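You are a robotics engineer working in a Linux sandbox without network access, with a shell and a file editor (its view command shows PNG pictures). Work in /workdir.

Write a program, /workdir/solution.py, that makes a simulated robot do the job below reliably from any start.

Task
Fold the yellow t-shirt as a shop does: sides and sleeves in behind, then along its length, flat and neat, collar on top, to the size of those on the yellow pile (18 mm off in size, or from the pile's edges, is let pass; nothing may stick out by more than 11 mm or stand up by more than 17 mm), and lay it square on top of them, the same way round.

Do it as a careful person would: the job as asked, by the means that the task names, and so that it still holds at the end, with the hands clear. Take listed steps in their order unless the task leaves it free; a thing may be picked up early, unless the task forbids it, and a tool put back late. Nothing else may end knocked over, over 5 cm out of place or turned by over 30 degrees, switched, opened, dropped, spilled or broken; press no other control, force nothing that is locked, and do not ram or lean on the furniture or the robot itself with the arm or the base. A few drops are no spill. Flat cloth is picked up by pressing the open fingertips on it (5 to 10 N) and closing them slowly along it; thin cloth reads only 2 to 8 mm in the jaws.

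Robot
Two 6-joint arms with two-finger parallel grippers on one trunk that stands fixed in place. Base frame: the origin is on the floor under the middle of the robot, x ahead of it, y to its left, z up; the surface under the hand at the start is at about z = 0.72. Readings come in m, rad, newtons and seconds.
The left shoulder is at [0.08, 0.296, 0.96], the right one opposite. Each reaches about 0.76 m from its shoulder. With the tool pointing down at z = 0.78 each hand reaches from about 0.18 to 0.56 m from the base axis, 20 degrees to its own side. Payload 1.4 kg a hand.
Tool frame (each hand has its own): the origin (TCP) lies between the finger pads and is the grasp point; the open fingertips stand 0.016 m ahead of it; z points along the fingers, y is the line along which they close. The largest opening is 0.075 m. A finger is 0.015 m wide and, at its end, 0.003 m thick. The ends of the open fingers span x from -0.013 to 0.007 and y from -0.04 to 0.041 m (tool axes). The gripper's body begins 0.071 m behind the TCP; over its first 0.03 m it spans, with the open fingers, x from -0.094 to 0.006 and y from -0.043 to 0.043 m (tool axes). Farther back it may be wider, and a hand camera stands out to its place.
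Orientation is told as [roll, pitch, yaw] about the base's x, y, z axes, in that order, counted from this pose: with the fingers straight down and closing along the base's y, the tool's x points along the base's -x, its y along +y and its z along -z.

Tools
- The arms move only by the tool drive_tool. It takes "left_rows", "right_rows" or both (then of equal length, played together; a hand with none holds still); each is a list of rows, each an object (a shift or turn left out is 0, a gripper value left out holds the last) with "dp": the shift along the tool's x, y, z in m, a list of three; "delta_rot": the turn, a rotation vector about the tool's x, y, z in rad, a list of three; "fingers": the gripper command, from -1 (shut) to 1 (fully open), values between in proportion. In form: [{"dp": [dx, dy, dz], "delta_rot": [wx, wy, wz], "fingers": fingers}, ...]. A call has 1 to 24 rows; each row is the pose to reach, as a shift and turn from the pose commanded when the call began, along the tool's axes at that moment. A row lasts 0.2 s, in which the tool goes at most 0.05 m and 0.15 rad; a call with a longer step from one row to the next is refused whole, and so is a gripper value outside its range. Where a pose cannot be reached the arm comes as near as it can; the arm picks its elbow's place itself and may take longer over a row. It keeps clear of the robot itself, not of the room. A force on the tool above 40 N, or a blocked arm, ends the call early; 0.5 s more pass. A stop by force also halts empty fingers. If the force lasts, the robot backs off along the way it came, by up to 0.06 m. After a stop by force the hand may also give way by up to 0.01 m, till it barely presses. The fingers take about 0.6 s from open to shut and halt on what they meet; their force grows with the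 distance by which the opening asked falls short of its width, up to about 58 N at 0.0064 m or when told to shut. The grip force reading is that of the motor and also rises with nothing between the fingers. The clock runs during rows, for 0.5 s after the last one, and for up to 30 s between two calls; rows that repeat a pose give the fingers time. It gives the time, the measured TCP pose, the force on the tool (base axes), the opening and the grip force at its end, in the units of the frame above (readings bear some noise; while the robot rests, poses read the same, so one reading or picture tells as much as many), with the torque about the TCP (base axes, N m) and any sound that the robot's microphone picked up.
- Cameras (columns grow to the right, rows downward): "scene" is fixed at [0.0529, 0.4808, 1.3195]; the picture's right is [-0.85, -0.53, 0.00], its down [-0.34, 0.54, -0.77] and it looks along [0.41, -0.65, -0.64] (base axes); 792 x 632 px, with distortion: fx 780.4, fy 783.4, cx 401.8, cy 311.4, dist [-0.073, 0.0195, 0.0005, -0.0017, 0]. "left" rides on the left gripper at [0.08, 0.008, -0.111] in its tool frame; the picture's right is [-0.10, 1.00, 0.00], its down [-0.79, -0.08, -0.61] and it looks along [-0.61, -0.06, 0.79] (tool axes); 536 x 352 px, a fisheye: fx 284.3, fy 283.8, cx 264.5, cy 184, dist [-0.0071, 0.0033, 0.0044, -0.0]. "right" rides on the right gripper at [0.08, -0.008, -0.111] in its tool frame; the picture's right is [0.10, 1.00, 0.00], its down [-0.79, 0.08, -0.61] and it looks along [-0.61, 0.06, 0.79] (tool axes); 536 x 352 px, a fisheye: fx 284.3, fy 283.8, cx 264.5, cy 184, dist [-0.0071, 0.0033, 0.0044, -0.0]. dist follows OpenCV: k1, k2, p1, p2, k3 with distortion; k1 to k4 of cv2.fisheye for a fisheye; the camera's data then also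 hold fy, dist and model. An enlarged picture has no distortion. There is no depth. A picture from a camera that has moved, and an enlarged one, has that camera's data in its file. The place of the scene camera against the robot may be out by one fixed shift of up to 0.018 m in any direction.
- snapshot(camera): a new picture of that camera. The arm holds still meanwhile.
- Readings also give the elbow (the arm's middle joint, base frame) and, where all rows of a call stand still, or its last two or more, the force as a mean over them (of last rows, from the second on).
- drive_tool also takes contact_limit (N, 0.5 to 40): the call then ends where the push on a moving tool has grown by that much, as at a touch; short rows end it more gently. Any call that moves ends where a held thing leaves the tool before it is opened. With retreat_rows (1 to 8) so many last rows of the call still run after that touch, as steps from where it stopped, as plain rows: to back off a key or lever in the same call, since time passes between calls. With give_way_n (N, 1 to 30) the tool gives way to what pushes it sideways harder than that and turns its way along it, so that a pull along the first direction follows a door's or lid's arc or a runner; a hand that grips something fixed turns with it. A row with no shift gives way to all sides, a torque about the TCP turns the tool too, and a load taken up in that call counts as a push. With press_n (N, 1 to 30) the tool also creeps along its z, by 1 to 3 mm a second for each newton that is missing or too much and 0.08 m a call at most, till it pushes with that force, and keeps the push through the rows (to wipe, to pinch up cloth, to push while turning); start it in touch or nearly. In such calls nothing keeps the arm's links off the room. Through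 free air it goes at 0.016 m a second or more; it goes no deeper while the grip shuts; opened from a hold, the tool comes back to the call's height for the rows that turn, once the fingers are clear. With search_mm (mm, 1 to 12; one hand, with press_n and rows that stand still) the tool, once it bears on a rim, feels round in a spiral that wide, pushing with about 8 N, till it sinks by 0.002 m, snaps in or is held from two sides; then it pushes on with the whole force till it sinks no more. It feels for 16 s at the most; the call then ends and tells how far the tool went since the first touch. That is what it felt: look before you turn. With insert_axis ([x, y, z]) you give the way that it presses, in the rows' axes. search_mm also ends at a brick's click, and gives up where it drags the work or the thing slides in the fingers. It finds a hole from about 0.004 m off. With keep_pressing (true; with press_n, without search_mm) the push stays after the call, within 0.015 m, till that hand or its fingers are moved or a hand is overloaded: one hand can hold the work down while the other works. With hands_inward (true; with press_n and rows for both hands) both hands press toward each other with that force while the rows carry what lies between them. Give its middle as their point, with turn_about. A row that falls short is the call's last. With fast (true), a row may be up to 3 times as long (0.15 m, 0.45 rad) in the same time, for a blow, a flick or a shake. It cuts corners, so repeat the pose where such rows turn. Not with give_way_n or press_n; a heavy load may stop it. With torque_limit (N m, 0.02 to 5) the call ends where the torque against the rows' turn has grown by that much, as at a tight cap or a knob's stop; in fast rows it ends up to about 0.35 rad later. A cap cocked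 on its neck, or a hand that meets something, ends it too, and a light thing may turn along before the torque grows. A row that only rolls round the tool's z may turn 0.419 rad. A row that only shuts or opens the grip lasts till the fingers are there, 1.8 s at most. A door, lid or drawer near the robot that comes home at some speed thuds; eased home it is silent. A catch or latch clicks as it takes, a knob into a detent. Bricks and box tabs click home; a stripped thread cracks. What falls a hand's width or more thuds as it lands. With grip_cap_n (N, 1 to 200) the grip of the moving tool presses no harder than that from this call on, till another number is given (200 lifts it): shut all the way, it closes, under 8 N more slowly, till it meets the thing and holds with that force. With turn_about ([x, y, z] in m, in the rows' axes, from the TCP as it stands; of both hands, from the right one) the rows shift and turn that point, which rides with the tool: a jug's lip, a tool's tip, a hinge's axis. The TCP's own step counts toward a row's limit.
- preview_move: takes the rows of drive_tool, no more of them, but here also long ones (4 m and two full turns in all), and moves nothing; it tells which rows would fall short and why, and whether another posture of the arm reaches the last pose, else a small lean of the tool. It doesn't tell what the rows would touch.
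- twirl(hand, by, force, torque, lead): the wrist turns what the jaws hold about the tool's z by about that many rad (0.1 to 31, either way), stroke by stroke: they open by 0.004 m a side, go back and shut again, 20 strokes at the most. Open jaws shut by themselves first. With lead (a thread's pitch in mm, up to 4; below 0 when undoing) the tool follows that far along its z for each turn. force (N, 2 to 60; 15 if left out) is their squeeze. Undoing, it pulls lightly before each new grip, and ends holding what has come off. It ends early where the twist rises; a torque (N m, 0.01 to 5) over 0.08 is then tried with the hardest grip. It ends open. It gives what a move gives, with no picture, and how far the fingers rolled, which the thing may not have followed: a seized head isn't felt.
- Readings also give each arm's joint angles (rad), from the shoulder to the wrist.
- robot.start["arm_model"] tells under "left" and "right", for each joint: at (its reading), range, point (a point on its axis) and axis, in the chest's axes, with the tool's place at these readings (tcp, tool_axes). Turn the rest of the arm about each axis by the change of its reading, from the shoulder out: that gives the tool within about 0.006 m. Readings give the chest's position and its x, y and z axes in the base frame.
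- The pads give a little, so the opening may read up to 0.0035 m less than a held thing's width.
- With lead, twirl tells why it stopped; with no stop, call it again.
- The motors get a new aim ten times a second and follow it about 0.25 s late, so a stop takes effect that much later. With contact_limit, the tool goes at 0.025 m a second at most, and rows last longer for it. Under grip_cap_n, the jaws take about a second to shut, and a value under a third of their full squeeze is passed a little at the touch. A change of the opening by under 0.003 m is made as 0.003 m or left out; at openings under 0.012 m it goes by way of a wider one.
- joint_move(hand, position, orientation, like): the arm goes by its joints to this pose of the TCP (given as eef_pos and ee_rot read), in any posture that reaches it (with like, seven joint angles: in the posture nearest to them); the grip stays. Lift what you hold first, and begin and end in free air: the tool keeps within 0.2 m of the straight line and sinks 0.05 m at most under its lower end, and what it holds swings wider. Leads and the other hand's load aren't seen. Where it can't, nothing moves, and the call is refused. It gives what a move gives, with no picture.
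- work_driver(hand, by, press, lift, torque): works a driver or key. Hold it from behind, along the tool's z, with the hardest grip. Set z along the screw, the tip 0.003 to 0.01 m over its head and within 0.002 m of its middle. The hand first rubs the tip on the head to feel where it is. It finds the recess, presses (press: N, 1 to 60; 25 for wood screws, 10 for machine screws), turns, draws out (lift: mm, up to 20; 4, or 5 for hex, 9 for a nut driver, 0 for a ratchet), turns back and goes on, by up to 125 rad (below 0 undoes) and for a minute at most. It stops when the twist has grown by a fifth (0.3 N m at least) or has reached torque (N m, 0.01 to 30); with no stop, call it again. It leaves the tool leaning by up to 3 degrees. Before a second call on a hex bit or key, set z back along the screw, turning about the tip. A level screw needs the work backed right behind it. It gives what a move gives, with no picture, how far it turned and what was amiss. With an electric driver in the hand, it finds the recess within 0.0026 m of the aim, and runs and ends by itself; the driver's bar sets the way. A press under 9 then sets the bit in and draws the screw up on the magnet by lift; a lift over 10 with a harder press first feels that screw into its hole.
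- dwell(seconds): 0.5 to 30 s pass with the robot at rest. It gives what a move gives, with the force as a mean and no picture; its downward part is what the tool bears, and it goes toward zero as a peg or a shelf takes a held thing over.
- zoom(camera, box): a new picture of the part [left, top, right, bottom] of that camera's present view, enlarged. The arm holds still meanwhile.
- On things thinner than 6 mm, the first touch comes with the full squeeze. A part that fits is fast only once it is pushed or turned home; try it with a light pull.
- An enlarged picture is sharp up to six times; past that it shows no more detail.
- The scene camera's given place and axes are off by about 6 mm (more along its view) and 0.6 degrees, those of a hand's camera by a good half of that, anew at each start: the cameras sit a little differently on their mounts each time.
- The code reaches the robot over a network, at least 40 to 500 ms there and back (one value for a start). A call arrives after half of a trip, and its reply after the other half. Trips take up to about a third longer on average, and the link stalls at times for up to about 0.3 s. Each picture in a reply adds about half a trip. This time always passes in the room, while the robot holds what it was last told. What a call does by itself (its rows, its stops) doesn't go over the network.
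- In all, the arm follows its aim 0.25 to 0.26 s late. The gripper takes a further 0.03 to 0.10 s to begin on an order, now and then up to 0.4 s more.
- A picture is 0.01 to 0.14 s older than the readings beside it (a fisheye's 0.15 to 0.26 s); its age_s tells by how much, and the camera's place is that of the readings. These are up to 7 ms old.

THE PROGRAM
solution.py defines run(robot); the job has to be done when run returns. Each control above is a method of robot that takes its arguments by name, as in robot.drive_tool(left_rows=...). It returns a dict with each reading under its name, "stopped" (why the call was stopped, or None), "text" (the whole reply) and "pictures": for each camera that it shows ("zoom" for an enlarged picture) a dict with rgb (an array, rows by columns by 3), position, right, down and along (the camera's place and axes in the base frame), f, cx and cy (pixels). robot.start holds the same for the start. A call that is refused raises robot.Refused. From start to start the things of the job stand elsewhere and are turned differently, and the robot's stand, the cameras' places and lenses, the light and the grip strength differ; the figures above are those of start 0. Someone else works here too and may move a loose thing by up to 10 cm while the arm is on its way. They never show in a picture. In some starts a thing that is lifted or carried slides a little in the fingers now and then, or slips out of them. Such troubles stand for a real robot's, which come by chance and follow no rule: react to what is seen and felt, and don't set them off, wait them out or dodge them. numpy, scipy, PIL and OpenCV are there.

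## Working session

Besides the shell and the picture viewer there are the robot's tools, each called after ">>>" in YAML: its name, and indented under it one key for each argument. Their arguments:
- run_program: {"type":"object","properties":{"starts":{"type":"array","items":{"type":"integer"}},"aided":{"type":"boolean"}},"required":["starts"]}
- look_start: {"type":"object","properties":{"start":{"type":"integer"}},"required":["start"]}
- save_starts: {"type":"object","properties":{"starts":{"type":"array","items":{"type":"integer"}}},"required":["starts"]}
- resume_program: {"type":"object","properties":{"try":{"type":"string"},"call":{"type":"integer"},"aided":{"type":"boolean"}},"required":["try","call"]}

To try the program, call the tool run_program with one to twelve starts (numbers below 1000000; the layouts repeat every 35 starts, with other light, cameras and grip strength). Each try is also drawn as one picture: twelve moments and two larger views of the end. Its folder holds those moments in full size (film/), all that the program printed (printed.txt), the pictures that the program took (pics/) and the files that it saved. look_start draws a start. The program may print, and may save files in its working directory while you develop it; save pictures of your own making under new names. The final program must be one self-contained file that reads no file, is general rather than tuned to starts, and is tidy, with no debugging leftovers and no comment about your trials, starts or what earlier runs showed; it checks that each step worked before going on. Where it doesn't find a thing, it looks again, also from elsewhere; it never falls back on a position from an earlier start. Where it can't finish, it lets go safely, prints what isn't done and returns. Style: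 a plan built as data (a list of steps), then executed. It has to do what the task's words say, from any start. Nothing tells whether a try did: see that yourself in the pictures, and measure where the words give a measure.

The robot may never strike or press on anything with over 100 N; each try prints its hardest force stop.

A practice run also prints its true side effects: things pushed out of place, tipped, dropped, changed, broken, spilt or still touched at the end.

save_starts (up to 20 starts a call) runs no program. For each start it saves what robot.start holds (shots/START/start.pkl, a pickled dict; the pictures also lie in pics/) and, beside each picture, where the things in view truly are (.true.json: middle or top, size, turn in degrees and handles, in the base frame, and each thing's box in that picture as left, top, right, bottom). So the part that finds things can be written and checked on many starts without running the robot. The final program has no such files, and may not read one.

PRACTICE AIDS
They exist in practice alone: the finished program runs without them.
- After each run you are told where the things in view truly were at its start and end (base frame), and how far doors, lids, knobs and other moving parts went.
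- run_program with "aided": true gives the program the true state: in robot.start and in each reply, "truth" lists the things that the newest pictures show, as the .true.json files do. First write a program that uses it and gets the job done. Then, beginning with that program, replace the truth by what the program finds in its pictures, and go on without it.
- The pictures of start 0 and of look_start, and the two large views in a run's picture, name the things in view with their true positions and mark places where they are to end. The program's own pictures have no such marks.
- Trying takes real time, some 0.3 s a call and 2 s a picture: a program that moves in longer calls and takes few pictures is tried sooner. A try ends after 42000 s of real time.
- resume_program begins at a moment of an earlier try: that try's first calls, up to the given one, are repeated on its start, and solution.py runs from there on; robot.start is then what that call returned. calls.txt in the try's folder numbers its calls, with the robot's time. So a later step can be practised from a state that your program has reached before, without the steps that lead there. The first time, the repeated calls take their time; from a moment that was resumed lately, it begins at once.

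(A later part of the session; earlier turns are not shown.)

```bash
cd /workdir && ls && wc -l src/*.py && cat src/e_job.py
```

```text
build.py
cal1.py
cal2.py
cal3.py
cal4.py
cal5.py
cam.py
d2.py
dry.py
e1.py
e2.py
e3.py
e4.py
e5.py
e6.py
fake.py
kin.py
lg.py
lib0.py
lib1.py
lib2.py
mk5.py
mk6.py
mk7.py
mk8.py
mk9.py
mkvar.py
mont.py
off.py
old
p1.py
p2.py
p3.py
pics
pl1.py
r1.py
r2.py
r3.py
r4.py
r5.py
r6.py
r7.py
r8.py
rep.py
runs
seg.py
shots
solution.py
src
start0
t1.py
t10.py
t11.py
t12.py
t13.py
t2.py
t3.py
t4.py
t5.py
t6.py
t7.py
t8.py
t9.py
tfake.py
tmp
truths.py
v
vis0.py
w1.py
  166 src/a_geom.py
  197 src/b_vision.py
   27 src/c_shapes.py
  114 src/d_move.py
  316 src/e_job.py
    8 src/x_extra.py
   27 src/x_ghost.py
   60 src/z_dev.py
  915 total


# ---------------------------------------------------------------- the job

ELSEWHERE = np.array([[0, 0, 0, 0, 0, 0], [0.03, 0.04, 0.05, 15, 0, 0], [-0.02, -0.04, 0.07, -15, -8, 0]])
SURVEY = [{"left": [0.28, 0.20, 0.975, -10, 0, 0], "right": [0.28, -0.30, 0.975, -10, 0, 0]},
          {"left": [0.28, 0.20, 0.975, -35, 0, 0], "right": [0.28, -0.15, 0.975, 25, 0, 0]}]
PARKED = [0.32, 0.30, 0.96, -20, 0, 0]
SLANT = 53                            # the heading at which both hands reach the shirt's left side
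SIDE_PINCHES = [(0.208, 0.095), (HEM + 0.025, 0.095)]
SIDE_SPAN = 0.428
SIDE_END = -0.018
STRIP_PLACE = np.array([0.43, 0.115])
FOLD_AT = -0.006
FOLD_SPAN, FOLD_TILTS, FOLD_OPENING, FOLD_FORCE = 0.16, (25, 20), 0.05, 15
LAY = [(0.145, 0.29, 45), (0.14, 0.235, 42), (0.01, 0.125, 33), (-0.06, 0.055, 26)]
STAGES = (0.5, 0)
AGREE = 0.6


class Job:
    """The hands, and the shirt and the pile as last seen."""

    def __init__(self, robot):
        self.hands = Hands(robot)
        self.shirt = self.pile = self.home = None
        self.attempt = 0

    def sight(self, pictures, guess, doubt, least_edges=20):
        """The thing as the pictures show it, or None. The hands are then steered by what they saw."""
        thing = fit(pictures, guess, doubt, 2.5 * PLAY)
        if thing.edge_count < least_edges or thing.agreement < AGREE:
            return None
        for picture in pictures:
            picture.arm.error = picture.error
        return thing

    def find(self, expected, view, name):
        """Look for a thing round the place where it is expected, from elsewhere if need be."""
        x, y = expected.place
        for shift in ELSEWHERE:
            for hand in view:
                self.hands.arms[hand].error = self.hands.arms[hand].usual_error
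            self.hands.move({hand: view[hand] + shift for hand in view}, WIDE)
            pictures = self.hands.look(view)
            guess = search(pictures, expected.shape, (x - 0.13, x + 0.13, y - 0.13, y + 0.13), expected.heading + np.arange(-42, 43, 6))
            thing = self.sight(pictures, guess, 0.05, 35)
            if thing:
                return thing
        raise Trouble(f"the {name} is not to be seen as it should lie")

    def find_shirt(self):
        y = self.shirt.place[1]
        view = {"left": [0.30, y + 0.17, 0.965, -15, 0, 0], "right": [0.28, min(y - 0.17, -0.1), 0.965, 22, 0, 0]}
        self.shirt = self.find(self.shirt, view, "shirt")

    def find_pile(self):
        view = {"right": [*self.pile.at(-0.05, 0), self.pile.shape.top + 0.19, self.pile.heading, 0, 0]}
        self.pile = self.find(self.pile, view, "pile")

    def look_again(self, thing, part):
        """A thing's place by the part of it that is in view; as it was, if that cannot be made out."""
        seen = self.sight(self.hands.look(), Thing(part, thing.place, thing.heading, thing.warp), 0.03)
        return Thing(thing.shape, seen.place, seen.heading, seen.warp) if seen else thing

    def take(self, poses_for, heights, opening, force):
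        """Come down on the shirt by stages, see it anew from each, and pinch it."""
        for height in heights:
            self.hands.move(poses_for(height))
            self.shirt = self.look_again(self.shirt, self.shirt.shape)
        self.hands.pinch(poses_for(0), opening + 0.01 * self.attempt, force, (0.67, 0.33, 0) if self.attempt else STAGES)

    def turn(self, place, heading, points, yaw, opening, delay):
        """Slide the shirt to a new place and heading under both hands; a delay over 1 holds the shift back."""
        shirt, count = self.shirt, int(np.clip(abs(heading - self.shirt.heading) / 4.4, 10, 22))
        paths = {hand: [] for hand in HANDS}
        for k in np.r_[0, eased(count)]:
            stage = Thing(shirt.shape, shirt.place + (place - shirt.place) * k ** delay, shirt.heading + (heading - shirt.heading) * k, shirt.warp)
            for hand, point in zip(HANDS, np.array(points) * (1 + 0.01 * k)):
                paths[hand].append([*stage.at(*point), shirt.shape.top, stage.heading + yaw, 0, 0])
        self.hands.slide({hand: np.array(path) for hand, path in paths.items()}, 5, opening)
        self.shirt = Thing(shirt.shape, place, heading)

    def pile_left(self):
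        return max(self.pile.at(u, WIDTH / 2 + 0.008)[1] for u in (-LENGTH / 2, LENGTH / 2))

    def let_go(self):
        """Lay down what the hands hold, open them and raise them."""
        hands = self.hands
        if any(HOLDING < arm.opening < 0.022 for arm in hands.arms.values()):
            tips = [arm.tip() for arm in hands.arms.values()]
            floor = PILE_TOP if any(np.linalg.norm(tip[:2] - self.pile.place) < 0.16 for tip in tips) else TABLE
            goals = hands.shifted(HANDS, [0, 0, min(floor + 0.03 - min(tip[2] for tip in tips), 0)])
            hands.move({hand: goal * [1, 1, 1, 1, 1, 0.4] for hand, goal in goals.items()})
        hands.release([0, 0], 0.04)


def survey(job):
    """Find the shirt and the pile, and learn the arms' errors from the shirt's known outline."""
    pictures = []
    for view in SURVEY:
        job.hands.move({hand: view[hand] + ELSEWHERE[job.attempt] for hand in HANDS}, WIDE)
        pictures += job.hands.look()
    guess = search(pictures, FLAT, (0.28, 0.64, -0.2, 0.28), np.arange(-40, 41, 5))
    shirt = fit(pictures, guess, 0.05, ERROR_SPREAD, (0.06, 0.045, 0.03, 0.018, 0.01, 0.008))
    if shirt.edge_count < 120 or shirt.agreement < 0.85:
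        raise Trouble("no yellow t-shirt is seen lying flat")
    for arm in job.hands.arms.values():
        arm.usual_error = arm.error = np.mean([picture.error for picture in pictures if picture.arm is arm], 0)
    job.shirt = Thing(SHIRT, shirt.place, shirt.heading)
    area = (0.22, 0.58, -0.64, min(shirt.place[1] - 0.27, -0.18))
    job.pile = search([picture for picture in pictures if picture.arm.hand == "right"], PILE, area, np.arange(-40, 41, 5))


def pile_is_seen(job):
    job.find_pile()


def turn_shirt(job):
    job.find_shirt()
    shirt = job.shirt
    room = np.clip(job.pile_left() + 0.315 - shirt.place[1], 0, 0.03) * (job.attempt == 0)
    sleeve = np.clip(0.61 - shirt.at(0, 0.17)[0], 0.07, 0.1)
    job.turn(np.array([0.495, shirt.place[1] + room]), SLANT, [(sleeve, 0.17), (-0.14, -0.115)], -40, 0.05, 0.8)


def side_is_in_reach(job):
    job.find_shirt()
    far, near = (job.shirt.at(*pinch)[0] for pinch in SIDE_PINCHES)
    if abs(job.shirt.heading - SLANT) > 12 or near < 0.245 or far > 0.58:
        raise Trouble("the shirt's left side is out of reach")


def fold_sides(job):
    """Hang the shirt from its left fold, lay its right side down, and lay the body back over it."""
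    hands = job.hands
    tilt = hands.arms["left"].tilt_needed(job.shirt.at(*SIDE_PINCHES[0]), job.shirt.heading)

    def over(height):
        return np.r_[between(*(job.shirt.at(*pinch) for pinch in SIDE_PINCHES), SHIRT.top + height), 0, tilt, 0]

    def at(out, height, swing):
        return [*(origin + out * unit(-3)), TABLE + height, -3, SIDE_SPAN, swing, 8, 0]

    job.take(lambda height: abreast(over(height), False), (0.08, 0.03), 0.03, 5)
    begin, origin = over(0), np.array([0.34, max(job.pile_left() + 0.275, min(0, job.shirt.place[1] + 0.04))])
    lifted = [*(begin[:2] + [0.012, -0.008]), TABLE + 0.08, begin[3] + 2, SIDE_SPAN, 7, tilt, 0]
    swung = [*((begin[:2] + origin) / 2 + [0.02, 0]), TABLE + 0.27, (begin[3] - 3) / 2, SIDE_SPAN, 26, tilt / 2 + 8, 4]
    hanging, spread = at(0, 0.41, 42), at(0.19, 0.2, 28)
    for waypoints, count in [
            ([begin, lifted], 4),
            ([lifted, swung, hanging], 13),
            ([hanging, at(0.02, 0.37, 40), spread], 10),
            ([spread, at(SIDE_END + 0.118, 0.118, 25), at(SIDE_END + 0.022, 0.035, 25), at(SIDE_END, 0.014, 25)], 12)]:
        hands.carry(abreast(curve(waypoints, count), False))
    hands.release([-0.02, 0])
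    job.shirt = Thing(STRIP, origin + (SIDE_END + HALF) * unit(-3), 87)


def sides_are_in(job):
    job.find_shirt()


def turn_strip(job):
    job.turn(STRIP_PLACE, -3, [(0.115, 0.06), (-0.105, -0.06)], -45, WIDE, 2)


def strip_is_ahead(job):
    job.find_shirt()
    if abs(job.shirt.heading) > 16 or np.linalg.norm(job.shirt.place - STRIP_PLACE) > 0.04:
        raise Trouble("the strip does not lie straight ahead")


def near_pile(home):
    """The pile where both hands reach it, turned so that a straight push on its side takes it home."""
    y = -0.18
    place = np.array([np.clip(home.place[0] + (home.place[1] - y) * np.tan(np.radians(home.heading)), 0.39, 0.43), y])
    return Thing(PILE, place, np.clip(bearing(home.place - place) + 90, -20, 20))


def fetch_pile(job):
    """Press on the middle of the pile and draw it."""
    job.find_pile()
    job.home = job.home or job.pile
    pile, goal = job.pile, near_pile(job.home)
    begin, way = np.r_[pile.place, PILE_TOP, pile.heading, 0, 0], np.r_[goal.place - pile.place, 0, goal.heading - pile.heading, 0, 0]
    steps = np.r_[0, eased(int(np.clip(np.linalg.norm(way[:2]) / 0.015, 8, 24)))]
    job.hands.slide({"right": begin + steps[:, None] * way}, 10, WIDE)
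    job.pile = goal


def pile_is_near(job):
    job.find_pile()
    if np.linalg.norm(job.pile.place - near_pile(job.home).place) > 0.022:
        raise Trouble("the pile is not within reach of both hands")


def fold_onto_pile(job):
    """Hang the strip from its middle, and lay both halves on the pile, the hem's half below."""
    hands = job.hands

    def across(height, span=FOLD_SPAN, swing=0):
        hem, middle, shoulder = ((job.shirt.at(u, HALF) + job.shirt.at(u, -HALF)) / 2 for u in (HEM, 0, SHOULDER))
        heading = bearing(shoulder - hem)
        middle += unit(heading) * ((job.shirt.at(BADGE, 0) - middle) @ unit(heading) - BADGE + FOLD_AT)
        return [*middle, STRIP.top + height, heading, span, swing, *FOLD_TILTS]

    def on_pile(along, height, swing):
        return [*job.pile.at(along, 0), PILE_TOP + height, job.pile.heading, FOLD_SPAN, swing, FOLD_TILTS[0] + 5 * (height > 0.2), FOLD_TILTS[1]]

    def carry(waypoints, count):
        hands.carry(abreast(curve(waypoints, count), True))

    job.take(lambda height: abreast(across(height, FOLD_SPAN + max(height - 0.04, 0)), True), (0.14, 0.04), FOLD_OPENING, FOLD_FORCE)
    end = -LENGTH / 2 + (FOLD_OPENING + 0.01 * job.attempt) / 2 - 0.003
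    lifted = across(0.07, swing=4)
    hanging = np.add(across(0.32, swing=32), [0.03, -0.06, 0, (job.pile.heading - job.shirt.heading) / 2, 0, 0, 0, 0])
    carry([across(0), lifted], 4)
    carry([lifted, across(0.16, swing=12), hanging, on_pile(*LAY[0])], 17)
    job.pile = job.look_again(job.pile, PILE)
    carry([on_pile(*stage) for stage in LAY[:-1]], 10)
    job.pile = job.look_again(job.pile, PILE_NEAR_HALF)
    carry([on_pile(*stage) for stage in LAY[-2:] + [(end + 0.012, 0.024, 24), (end, 0.016, 24)]], 10)
    hands.release(-0.012 * unit(job.pile.heading), 0.04)
    hands.move({"left": PARKED, "right": [*job.pile.at(-0.05, -0.06), 0.98, job.pile.heading + 20, 0, 0]}, WIDE)
    job.pile = Thing(ON_PILE, job.pile.place, job.pile.heading)


def shirt_is_on_pile(job):
    job.find_pile()


def push_pile(job, travel, heading):
    """Push on the lowest shirt's left side with both fingertips, and steer it to a heading on the way."""
    hands, pile = job.hands, job.pile
    steps = np.r_[0, eased(int(np.clip(travel / 0.013 + 3, 6, 20)))]
    headings = pile.heading + steps * np.clip(heading - pile.heading, -180 * travel, 180 * travel)
    ways = unit(headings - 90).T
    places = pile.place + np.cumsum(ways * np.diff(steps, prepend=0)[:, None], 0) * travel

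    def at(i, back=0, z=TABLE + 0.011):
        return [*(places[i] - ways[i] * (WIDTH / 2 + back)), z, headings[i] + 90, -15, 0]

    hands.move({"right": at(0, 0.045, 0.88)}, WIDE)
    hands.move({"right": at(0, 0.045)})
    hands.follow({"right": [at(0, 0.03), at(0, 0.015)] + [at(i) for i in range(len(steps))]})
    hands.follow({"right": curve([at(-1), at(-1, 0.03, TABLE + 0.02), at(-1, 0.04, 0.88)], 7)})
    job.pile = Thing(pile.shape, places[-1], headings[-1])


def return_pile(job):
    """Push the pile home by stages, and turn it toward its first heading in the last one."""
    if job.home is None:
        return
    job.hands.move({"left": PARKED})
    for _ in range(4):
        way = job.home.place - job.pile.place
        left, straight = way @ unit(job.pile.heading - 90), bearing(way) + 90
        if left < 0.015:
            break
        if left > 0.16:
            push_pile(job, min(left - 0.1, 0.14), 1.5 * straight - 0.5 * job.pile.heading)
        else:
            push_pile(job, left, np.average([2 * straight - job.pile.heading, job.home.heading], weights=[left ** 2, 0.19 ** 2]))
        job.find_pile()


def pile_is_home(job):
    if job.home and (np.linalg.norm(job.home.place - job.pile.place) > 0.04 or abs(job.home.heading - job.pile.heading) > 25):
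        raise Trouble("the pile is not back in its place")


Step = namedtuple("Step", "name action check tries tidying", defaults=(3, False))

PLAN = [
    Step("find the shirt and the pile", survey, pile_is_seen),
    Step("turn the shirt within reach of both hands", turn_shirt, side_is_in_reach),
    Step("fold the sides and sleeves in behind", fold_sides, sides_are_in),
    Step("turn the shirt back", turn_strip, strip_is_ahead),
    Step("draw the pile within reach", fetch_pile, pile_is_near),
    Step("fold the shirt along its length onto the pile", fold_onto_pile, shirt_is_on_pile),
    Step("push the pile back to its place", return_pile, pile_is_home, 1, True),
]


def carry_out(job, step):
    """Do a step till its check passes. Gives what is wrong in the end, or None."""
    before = job.shirt and job.shirt.shape, job.pile and job.pile.shape
    for job.attempt in range(step.tries):
        try:
            if job.attempt and step.action in (fold_sides, turn_strip, fold_onto_pile):
                job.find_shirt()
            step.action(job)
            step.check(job)
            return None
        except Trouble as trouble:
            wrong = trouble
            try:
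                job.let_go()
            except Trouble:
                break
            if before[0] and before != (job.shirt.shape, job.pile.shape):
                break
    return wrong


def run(robot):
    job, failed = Job(robot), False
    for step in PLAN:
        if failed and not step.tidying:
            print(f"Not done: {step.name}.")
            continue
        wrong = carry_out(job, step)
        if wrong:
            print(f"Not done: {step.name} ({wrong}).")
            failed = True
```

```bash
cd /workdir && cat src/a_geom.py src/d_move.py
```

```text
"""Fold the yellow t-shirt as a shop does and lay it on the yellow pile.

The shirt is turned on the table till both hands reach its left side, pinched there, lifted and laid
down in a zigzag, which folds both sides in behind. The strip is turned back, pinched across its
middle and laid on the pile, which is drawn within reach for that and pushed back afterwards.
"""
from collections import namedtuple

import cv2
import numpy as np
from scipy.interpolate import PchipInterpolator, RBFInterpolator
from scipy.spatial.transform import Rotation

HANDS = ("left", "right")
TABLE = 0.72                          # height of the table top
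TOOL_DOWN = np.diag([-1.0, 1.0, -1.0])
FINGERTIP = 0.016                     # how far the fingertips stand ahead of the TCP
WIDE = 0.075                          # the largest opening


class Trouble(Exception):
    """A step did not work."""


# ---------------------------------------------------------------- geometry
# A pose is (x, y, z, yaw, tilt, lean) of the fingertips, in m and degrees. The fingers close across
# the yaw; tilt swings them forward along it, lean to its right. The camera rides behind them.

def unit(degrees):
    return np.array([np.cos(np.radians(degrees)), np.sin(np.radians(degrees))])


def bearing(vector):
    return np.degrees(np.arctan2(vector[1], vector[0]))


def skew(v):
    return np.array([[0, -v[2], v[1]], [v[2], 0, -v[0]], [-v[1], v[0], 0]])


def turned(rotvec):
    return cv2.Rodrigues(np.asarray(rotvec, float))[0]


def rotvec(matrix):
    return cv2.Rodrigues(matrix)[0].ravel()


def squared_up(axes):
    u, _, vt = np.linalg.svd(np.array(axes, float).T)
    return u @ vt


def tool_axes(yaw, tilt, lean):
    yaw, tilt, lean = np.radians([yaw, tilt, lean])
    return turned([0, 0, yaw]) @ turned([-lean, 0, 0]) @ turned([0, -tilt, 0]) @ TOOL_DOWN


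def eased(count):
    """Fractions of a way, one for each row, slow at both ends."""
    t = np.arange(1, count + 1) / count
    return t - 0.8 * np.sin(2 * np.pi * t) / (2 * np.pi)


def curve(waypoints, count):
    """Rows along a smooth curve through waypoints that begin with x, y, z."""
    waypoints = np.array(waypoints, float)
    way = np.r_[0, np.cumsum(np.linalg.norm(np.diff(waypoints[:, :3], axis=0), axis=1) + 1e-4)]
    return PchipInterpolator(way / way[-1], waypoints)(eased(count))


# ---------------------------------------------------------------- arms
# An arm's error is what its readings leave out: six joint offsets (rad) and a shift (m).

ERROR_SPREAD = np.r_[np.radians([0.8, 0.5, 0.6, 2.0, 1.8, 2.2]), 0.003, 0.003, 0.005]
PLAY = np.r_[np.radians([0.1, 0.1, 0.15, 0.7, 0.5, 0.4]), 0.0015, 0.0015, 0.002]
JOINTS = [0, 1, 3, 4, 5, 6]           # the seventh listed joint is fixed


class Arm:
    """One arm's kinematics, its latest readings and its estimated error."""

    def __init__(self, hand, start):
        model, chest = start["arm_model"][hand], np.array(start["chest position"])
        axes = np.array(model["axis"])[JOINTS]
        self.hand = hand
        self.zero = np.array(model["at"])[JOINTS]
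        self.points = np.array(model["point"])[JOINTS] + chest
        self.axes = axes / np.linalg.norm(axes, axis=1, keepdims=True)
        self.zero_axes = squared_up(model["tool_axes"])
        self.zero_tip = np.array(model["tcp"]) + chest + self.zero_axes[:, 2] * FINGERTIP
        self.limits = np.array(model["range"])[JOINTS] + [0.07, -0.07]
        self.limits[2, 0] = 0.72      # a nearly straight elbow misreads forces
        self.usual_error = np.zeros(9)
        self.error = np.zeros(9)
        self.read(start)
        self.pose = np.r_[self.tip(), np.degrees(start[hand + "_ee_rot"][2]), 0, 0]

    def read(self, reply):
        self.tcp = np.array(reply[self.hand + "_eef_pos"])
        self.rotation = Rotation.from_euler("xyz", reply[self.hand + "_ee_rot"]).as_matrix() @ TOOL_DOWN
        self.joints = np.array(reply[self.hand + "_joint angles"])[JOINTS]
        self.opening = reply[self.hand + "_opening"]

    def forward(self, joints):
        """Fingertip, tool axes, and how a turn of each joint shifts and turns the fingertip."""
        rotation, shift, points, axes = np.eye(3), np.zeros(3), np.zeros((6, 3)), np.zeros((6, 3))
        for i in range(6):
            points[i], axes[i] = rotation @ self.points[i] + shift, rotation @ self.axes[i]
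            rotation = rotation @ turned(self.axes[i] * (joints[i] - self.zero[i]))
            shift = points[i] - rotation @ self.points[i]
        tip = rotation @ self.zero_tip + shift
        return tip, rotation @ self.zero_axes, np.vstack([np.cross(axes, tip - points).T, axes.T])

    def error_effect(self, joints, point=None):
        """The matrix that takes an error to the shift and turn of the fingertip, or of a point on the hand."""
        tip, _, effect = self.forward(joints)
        if point is not None:
            effect[:3] -= skew(point - tip) @ effect[3:]
        return np.hstack([effect, np.eye(6, 3)])

    def slip(self, joints):
        """The shift and turn from the fingertips as read to the true ones. Heights are taken as read."""
        return self.error_effect(joints) @ self.error * [1, 1, 0, 1, 1, 1]

    def tip(self):
        return self.tcp + self.rotation[:, 2] * FINGERTIP + self.slip(self.joints)[:3]

    def inverse(self, tip, rotation, joints):
        """Joints that put the fingertips there, with the nearest orientation that the arm can take."""
        weight = np.r_[1, 1, 1, 0.02, 0.02, 0.02]
        for _ in range(30):
            now, axes, effect = self.forward(joints)
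            miss, effect, free = weight * np.r_[tip - now, rotvec(rotation @ axes.T)], weight[:, None] * effect, np.ones(6, bool)
            for _ in range(3):
                step = np.linalg.solve((effect * free).T @ (effect * free) + 2e-5 * np.eye(6), (effect * free).T @ miss)
                stuck = free & np.where(step < 0, joints <= self.limits[:, 0], joints >= self.limits[:, 1])
                if not stuck.any():
                    break
                free &= ~stuck
            size = np.abs(step).max()
            joints = np.clip(joints + step * min(1, 0.3 / max(size, 1e-9)), *self.limits.T)
            if size < 2e-3:
                break
        return joints

    def tilt_needed(self, place, yaw):
        """The least tilt with which the fingertips reach a place on the table, both at one height."""
        for tilt in range(0, 42, 3):
            axes = tool_axes(yaw, tilt, 0)
            reached = self.forward(self.inverse(np.r_[place, TABLE + 0.04], axes, self.zero))[1]
            if np.linalg.norm(rotvec(axes @ reached.T)) < 0.015:
                break
        return tilt

    def aims(self, poses):
        """The TCP places and tool axes to command so that the fingertips truly take these poses."""
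        aims, joints = [], self.joints
        for pose in poses:
            slip = self.slip(joints)
            tip = pose[:3] - slip[:3]
            joints = self.inverse(tip, turned(-slip[3:]) @ tool_axes(*pose[3:]), joints)
            axes = self.forward(joints)[1]
            aims.append((tip - axes[:, 2] * FINGERTIP, axes))
        return aims



# ---------------------------------------------------------------- moving

ROW_SHIFT, ROW_TURN, CALL_ROWS = 0.048, 0.145, 24
HOLDING = 0.0012                      # shut jaws that read wider than this have cloth between them


def finger_command(opening):
    return float(np.clip(2 * opening / WIDE - 1, -1, 1))


def abreast(rows, facing):
    """Both hands' poses from rows of x, y, z, heading, span, swing, left tilt, right tilt.

    The hands stand side by side across the heading and close along it; swing brings the fingers of both
    forward. The right hand is turned to the left, and the left one either faces it or is turned alike.
    """
    x, y, z, heading, span, swing, *tilts = np.atleast_2d(rows).T
    paths = {}
    for hand, side, tilt in zip(HANDS, (1, -1), tilts):
        out, turn = side * span / 2 * unit(heading + 90), -side if facing else 1
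        paths[hand] = np.column_stack([x + out[0], y + out[1], z, heading + 90 * turn, tilt, swing * turn])
    return paths


def between(left, right, z):
    """The x, y, z, heading and span with which the hands stand at two places."""
    return [*(left + right) / 2, z, (bearing(left - right) + 90) % 360 - 180, np.linalg.norm(left - right)]


class Hands:
    """Both arms, with their grips and cameras."""

    def __init__(self, robot):
        self.robot = robot
        self.arms = {hand: Arm(hand, robot.start) for hand in HANDS}

    def drive(self, rows, **options):
        try:
            reply = self.robot.drive_tool(**{hand + "_rows": rows[hand] for hand in rows}, **options)
        except self.robot.Refused as refusal:
            raise Trouble(f"a move was refused: {refusal}") from refusal
        for arm in self.arms.values():
            arm.read(reply)
        if reply["stopped"]:
            raise Trouble(f"a move was stopped: {reply['stopped']}")

    def follow(self, paths, opening=None, **options):
        """Take the fingertips through poses, a row for each, with more rows where a step is too long."""
        arms = [self.arms[hand] for hand in paths]
        stages = [[(arm.tcp, arm.rotation) for arm in arms]]
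        for stage in zip(*(arm.aims(np.atleast_2d(paths[arm.hand])) for arm in arms)):
            steps = [(p0, r0, p1 - p0, rotvec(r0.T @ r1)) for (p0, r0), (p1, r1) in zip(stages[-1], stage)]
            count = 1 + int(max(max(np.linalg.norm(shift) / ROW_SHIFT, np.linalg.norm(turn) / ROW_TURN) for *_, shift, turn in steps))
            stages += [[(p0 + shift * k, r0 @ turned(turn * k)) for p0, r0, shift, turn in steps] for k in np.arange(1, count + 1) / count]
        grip = {} if opening is None else {"fingers": finger_command(opening)}
        for arm in arms:
            arm.pose = np.atleast_2d(paths[arm.hand])[-1]
        for first in range(0, len(stages) - 1, CALL_ROWS):
            begin, *chunk = stages[first:first + CALL_ROWS + 1]
            self.drive({arm.hand: [{"dp": (r0.T @ (stage[i][0] - p0)).tolist(), "delta_rot": rotvec(r0.T @ stage[i][1]).tolist(), **grip}
                                   for stage in chunk] for i, (arm, (p0, r0)) in enumerate(zip(arms, begin))}, **options)
        for arm in arms:
            if np.linalg.norm(arm.tip() - arm.pose[:3]) > 0.03:
                raise Trouble(f"the {arm.hand} hand does not get where it should")

    def move(self, goals, opening=None):
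        """Go straight to a pose for each hand, and come to rest gently."""
        begins = {hand: self.now(hand) for hand in goals}
        ways = {hand: np.ravel(goals[hand]) - begins[hand] for hand in goals}
        count = 3 + int(max(max(np.linalg.norm(way[:3]) / 0.028, np.linalg.norm(way[3:]) / 5) for way in ways.values()))
        self.follow({hand: begins[hand] + eased(count)[:, None] * ways[hand] for hand in goals}, opening)

    def now(self, hand):
        return np.r_[self.arms[hand].tip(), self.arms[hand].pose[3:]]

    def shifted(self, hands, shift):
        return {hand: self.now(hand) + np.r_[shift, 0, 0, 0] for hand in hands}

    def press(self, poses, force, opening):
        """Set the open fingertips down at these poses and press."""
        self.move(poses, opening)
        self.drive({hand: [{"dp": [0, 0, 0]}] * 4 for hand in poses}, press_n=force)

    def slide(self, paths, force, opening):
        """Come down at the start of each path, press, take what lies there along the paths, and rise."""
        self.move({hand: path[0] + [0, 0, 0.07, 0, 0, 0] for hand, path in paths.items()}, opening)
        self.press({hand: path[0] for hand, path in paths.items()}, force, opening)
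        self.follow({hand: path[1:] - path[0] + self.now(hand) for hand, path in paths.items()}, press_n=force)
        self.move(self.shifted(paths, [0, 0, 0.07]))

    def pinch(self, poses, opening, force, stages=(0.5, 0)):
        """Pick up flat cloth: press the open fingertips on it and close them slowly."""
        self.press(poses, force, opening)
        self.drive({hand: [{"fingers": finger_command(opening * k)} for k in stages] for hand in poses}, press_n=force)
        self.check_hold()

    def check_hold(self):
        for hand, arm in self.arms.items():
            if arm.opening < HOLDING:
                raise Trouble(f"the {hand} hand holds no cloth")

    def carry(self, paths):
        self.follow(paths)
        self.check_hold()

    def release(self, away, opening=0.03):
        """Open a little, then leave upward and to the side."""
        leave = np.outer([0, 0.02, 0.04, 0.4, 1], np.r_[away, 0.065, 0, 0, 0])
        self.follow({hand: self.now(hand) + leave for hand in HANDS}, opening)

    def look(self, hands=HANDS):
        return [Picture(self.robot.snapshot(camera=hand)["pictures"][hand], self.arms[hand]) for hand in hands]
```

```bash
cd /workdir && cat src/b_vision.py src/c_shapes.py
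```

```text
# ---------------------------------------------------------------- seeing

BADGE_RADIUS = 0.030
SLACK = 0.007                         # how far cloth usually lies from its ideal outline


class Picture:
    """A hand camera's picture with the table's colour as white, and the arm's posture at the time."""

    def __init__(self, data, arm):
        image = cv2.GaussianBlur(data["rgb"].astype(np.float32), (0, 0), 0.8) + 3
        few = image[::4, ::4].reshape(-1, 3)
        palest = few.min(1)
        self.image = image / np.median(few[palest >= np.percentile(palest, 90)], 0)
        self.focal, self.middle = np.array([data["f"], data["fy"]]), np.array([data["cx"], data["cy"]])
        self.lens = np.r_[np.array(data["dist"])[3::-1], 1]
        self.axes, self.place = squared_up([data["right"], data["down"], data["along"]]), np.array(data["position"])
        self.arm, self.effect = arm, arm.error_effect(arm.joints, self.place)
        self.error = arm.usual_error

    def camera(self):
        slip = self.effect @ self.error
        return self.place + slip[:3], turned(slip[3:]) @ self.axes

    def pixels(self, points):
        place, axes = self.camera()
        seen = (points - place) @ axes
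        aside = np.hypot(seen[..., 0], seen[..., 1]) + 1e-9
        angle = np.arctan2(aside, seen[..., 2])
        return self.middle + self.focal * seen[..., :2] * (angle * np.polyval(self.lens, angle ** 2) / aside)[..., None]

    def rays(self, pixels):
        """Directions in the camera's axes."""
        flat = (pixels - self.middle) / self.focal
        angle = radius = np.linalg.norm(flat, axis=1) + 1e-9
        for _ in range(3):
            angle = radius / np.polyval(self.lens, angle ** 2)
        return np.c_[flat * (np.sin(angle) / radius)[:, None], np.cos(angle)]

    def colours(self, pixels):
        """At a grid of pixels: yellowness, whether it is yellow cloth, whether it is white."""
        colour = cv2.remap(self.image, pixels.astype(np.float32), None, cv2.INTER_LINEAR)
        red, green, blue = np.moveaxis(colour, -1, 0)
        tint = green - blue
        cloth = (tint > 0.42 * green) & (green > 0.2) & (red < 1.45 * green)
        return tint, cloth, (np.abs(tint) < 0.22 * green) & (green > 0.36)

    def edges(self, points, normals, reach):
        """Where cloth gives way to white along each normal: found or not, the pixel, and metres per pixel."""
        count, steps = 41, np.linspace(-reach, reach, 41)
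        pixels = self.pixels(points[:, None] + normals[:, None] * steps[:, None])
        tint, cloth, white = self.colours(pixels)
        pitch = np.linalg.norm(pixels[:, -1] - pixels[:, 0], axis=1) / (count - 1) + 1e-3
        wide = np.clip(np.round(3 / pitch), 1, 9).astype(int)
        narrow, line = np.maximum(wide // 3, 1), np.arange(len(points))

        def at(values, offset):
            return values[line[:, None], np.clip(np.arange(count) + offset[:, None], 0, count - 1)]

        fall = (at(tint, -narrow) - at(tint, narrow)) * (1 - 0.3 * np.abs(steps) / reach)
        fall *= at(cloth, -wide) & (at(tint, wide) < 0.3 * at(tint, -wide)) & at(white, 2 * wide)
        best = fall.argmax(1)
        found = (fall[line, best] > 0.02) & (best > 0) & (best < count - 1)
        return found, pixels[line, best], (steps[1] - steps[0]) / pitch


class Shape:
    """A thing's outline, with its white badge if that shows, as edge points in its own axes.

    u runs toward the collar and v to the left of that. corners: rows of u, v, z, clockwise. top: the height
    of the upper face. rough: how far the edges' height may be out. Cloth warps as its anchors shift.
    """

    def __init__(self, corners, top, rough, badge=None, anchors=(), keep=None, tall=False):
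        self.corners, self.top, self.rough, self.badge, self.tall = np.array(corners, float), top, rough, badge, tall
        self.anchors = np.array(anchors, float).reshape(-1, 2)
        self.blend = RBFInterpolator(self.anchors, np.eye(len(anchors))) if anchors else lambda points: np.zeros((len(points), 0))
        edge = []
        for a, b in zip(self.corners, np.roll(self.corners, -1, 0)):
            length = np.linalg.norm(b[:2] - a[:2])
            if length > 0.015:
                normal = np.array([a[1] - b[1], b[0] - a[0], 0]) / length
                edge += [(a + (b - a) * k / length, normal, False) for k in np.linspace(0.006, length - 0.006, int(length / 0.012))]
        if badge:
            edge += [(np.r_[badge + BADGE_RADIUS * unit(angle), top], np.r_[-unit(angle), 0], True) for angle in range(0, 360, 18)]
        edge = [e for e in edge if keep is None or keep(e[0])]
        self.points, self.normals, self.on_badge = (np.array(column) for column in zip(*edge))
        self.shares = self.blend(self.points[:, :2])
        self.give = (self.shares[:, :, None] * self.normals[:, None, :2]).reshape(len(edge), self.anchors.size)

    def stencil(self, heading, cell):
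        """A top view for matching: positive on cloth, negative on the badge and just outside."""
        half = int((np.linalg.norm(self.corners[:, :2], axis=1).max() + 0.03) / cell)
        axes = np.array([unit(heading), unit(heading + 90)]) / cell
        inside = np.zeros((2 * half + 1, 2 * half + 1), np.float32)
        cv2.fillPoly(inside, [np.int32(np.round(self.corners[:, :2] @ axes + half))], 1)
        stencil = 2 * inside - cv2.dilate(inside, np.ones((9, 9)))
        if self.badge:
            cv2.circle(stencil, tuple(int(k) for k in np.round(self.badge @ axes + half)), int(BADGE_RADIUS / cell), -2, -1)
        return stencil


class Thing:
    """Where a shape lies: its origin, its heading in degrees, and the shifts of its anchors."""

    def __init__(self, shape, place, heading, warp=None):
        self.shape, self.place, self.heading = shape, np.array(place, float), float(heading)
        self.warp = 0 * shape.anchors if warp is None else warp
        self.edge_count, self.agreement = 0, 0.0

    def at(self, u, v):
        u, v = (u, v) + self.shape.blend([[u, v]])[0] @ self.warp
        return self.place + u * unit(self.heading) + v * unit(self.heading + 90)

    def outline(self):
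        axes = turned([0, 0, np.radians(self.heading)]).T
        points = self.shape.points + self.shape.shares @ self.warp @ np.eye(2, 3)
        return points @ axes + np.r_[self.place, 0], self.shape.normals @ axes


def search(pictures, shape, area, headings):
    """The best match of a shape, its origin within an area (x from, x to, y from, y to), in a top view."""
    cell = 0.006
    stencils = [shape.stencil(heading, cell) for heading in headings]
    margin = len(stencils[0]) // 2 * cell
    x, y = np.meshgrid(np.arange(area[0] - margin, area[1] + margin + cell, cell), np.arange(area[2] - margin, area[3] + margin + cell, cell))
    votes = np.zeros(x.shape, np.float32)
    for picture in pictures:
        _, cloth, white = picture.colours(picture.pixels(np.dstack([x, y, np.full(x.shape, shape.top)])))
        votes += cloth.astype(np.float32) - white
    matches = [cv2.minMaxLoc(cv2.matchTemplate(np.clip(votes, -1, 1), stencil, cv2.TM_CCORR)) for stencil in stencils]
    best = int(np.argmax([match[1] for match in matches]))
    return Thing(shape, np.array([area[0], area[2]]) + cell * np.array(matches[best][3]), headings[best])


def fit(pictures, guess, doubt=0.05, arm_doubt=PLAY, reaches=(0.045, 0.03, 0.018, 0.01, 0.008)):
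    """Move a thing's outline onto the edges in the pictures, and refine the arms' errors with it.

    The unknowns are the thing's place, heading and warp, an error for each arm and some play for each picture.
    """
    shape, size = guess.shape, 3 + guess.warp.size
    spread = np.r_[doubt, doubt, doubt * 4, np.full(guess.warp.size, SLACK), np.tile(arm_doubt, 2), np.tile(PLAY, len(pictures))]
    slots = [(size + 9 * HANDS.index(p.arm.hand) + np.arange(9), size + 18 + 9 * i + np.arange(9)) for i, p in enumerate(pictures)]
    unknown = np.zeros(len(spread))

    def apply():
        for picture, (shared, own) in zip(pictures, slots):
            picture.error = picture.arm.usual_error + unknown[shared] + unknown[own]
        return Thing(shape, guess.place + unknown[:2], guess.heading + np.degrees(unknown[2]), guess.warp + unknown[3:size].reshape(-1, 2))

    def slant(picture, points, normals):
        """How far each edge seems to move inward when it rises by one unit."""
        back = picture.camera()[0] - points
        return (back * normals).sum(1) / back[:, 2]

    def in_sight(picture, points, normals):
        """Grazing views tell nothing, and a tall thing's near sides show its lower layers, not its outline."""
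        slants = slant(picture, points, normals)
        steep = np.linalg.norm(picture.camera()[0] - points, axis=1) < 3 * (picture.camera()[0][2] - points[:, 2])
        return steep & (np.abs(slants) * shape.rough < 0.006) & (shape.on_badge | ~((slants > 0.02) & shape.tall))

    thing = apply()
    for reach in reaches:
        points, normals = thing.outline()
        marks = []
        for picture in pictures:
            found, pixels, grain = picture.edges(points, normals, reach)
            found &= in_sight(picture, points, normals)
            noise = np.sqrt(grain ** 2 + (shape.rough * slant(picture, points, normals)) ** 2 + 0.002 ** 2)
            marks.append((found, picture.rays(pixels[found]), noise[found]))
        for _ in range(2):
            normal_matrix, pull, thing_count = np.diag(spread ** -2.0), unknown * spread ** -2.0, 0
            for picture, (shared, own), (found, rays, noise) in zip(pictures, slots, marks):
                place, axes = picture.camera()
                point, normal, way = points[found], normals[found], rays @ axes.T
                way *= ((point[:, 2] - place[2]) / way[:, 2])[:, None]
                miss = ((place + way - point) * normal).sum(1)
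                slide = np.c_[normal[:, :2], -(normal * way).sum(1) / way[:, 2]]
                slope = np.zeros((len(miss), len(unknown)))
                slope[:, :2], slope[:, 3:size] = -normal[:, :2], -shape.give[found]
                slope[:, 2] = -np.cross(place + way - np.r_[thing.place, 0], normal)[:, 2]
                slope[:, shared] = slope[:, own] = np.c_[slide, np.cross(way, slide)] @ picture.effect
                weight = 1 / noise ** 2 / (1 + (miss / np.maximum(1.5 * noise, reach / 4)) ** 2)
                normal_matrix += (slope.T * weight) @ slope
                pull += (slope.T * weight) @ miss
                thing_count += int((np.abs(miss) < 2 * noise).sum())
            unknown -= np.linalg.solve(normal_matrix, pull)
            thing = apply()
            points, normals = thing.outline()
    wrong = 0
    for picture in pictures:
        _, cloth, white = picture.colours(picture.pixels(points[:, None] + normals[:, None] * np.array([[-0.012], [0.012]])))
        wrong += int(((white[:, 0] | cloth[:, 1]) & in_sight(picture, points, normals) & ~shape.on_badge).sum())
    thing.edge_count, thing.agreement = thing_count, thing_count / max(thing_count + wrong, 1)
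    return thing



# ---------------------------------------------------------------- the shirts

HEM, SHOULDER, NECK = -0.2435, 0.231, 0.2435      # places along the flat shirt, from its middle
BADGE = 0.1165
WIDTH, LENGTH, PILE_TOP = 0.215, 0.244, TABLE + 0.058
HALF = 0.099                                      # half the width of the strip that the side folds leave
COLLAR = [(NECK, 0.071), (0.257, 0.059), (0.2465, 0.038), (0.242, 0.015)]
OPEN_SIDE = [(HEM, 0.184), (0.0515, 0.185), (0.0385, 0.222), (0.1395, 0.286), (0.2155, 0.150)]


def both_sides(left, *height):
    return [(u, v, *height) for u, v in left] + [(u, -v, *height) for u, v in reversed(left)]


FLAT = Shape(both_sides(OPEN_SIDE + COLLAR, TABLE + 0.0035), TABLE + 0.006, 0.002, (BADGE, 0))
SHIRT = Shape(FLAT.corners, FLAT.top, 0.002, FLAT.badge, both_sides([(HEM, 0.184), (0.05, 0.185), (0.14, 0.286)]) + [(NECK, 0)])
STRIP = Shape(both_sides([(HEM, HALF), (SHOULDER, HALF)] + COLLAR, TABLE + 0.010), TABLE + 0.013, 0.004, FLAT.badge,
              both_sides([(HEM, HALF), (0, HALF), (SHOULDER, HALF)]) + [FLAT.badge])
PILE = Shape([(u, v, TABLE + 0.048) for u, v in [
    (-0.106, 0.090), (-0.052, 0.098), (0.024, 0.103), (0.090, 0.103), (0.123, 0.072), (0.120, -0.050), (0.113, -0.090),
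    (0.090, -0.112), (0.0, -0.112), (-0.050, -0.108), (-0.110, -0.099), (-0.114, -0.040), (-0.110, 0.045)]],
    TABLE + 0.053, 0.003, (-0.014, 0.003), tall=True)
PILE_NEAR_HALF = Shape(PILE.corners, PILE.top, 0.003, PILE.badge, keep=lambda point: point[0] < 0, tall=True)
ON_PILE = Shape(both_sides([(-0.122, 0.102), (0.105, 0.11), (0.122, 0.075)], PILE_TOP + 0.012), PILE_TOP + 0.025, 0.004, (-0.01, 0),
                both_sides([(-0.122, 0.102), (0.105, 0.11)]) + [(-0.01, 0)], tall=True)
```

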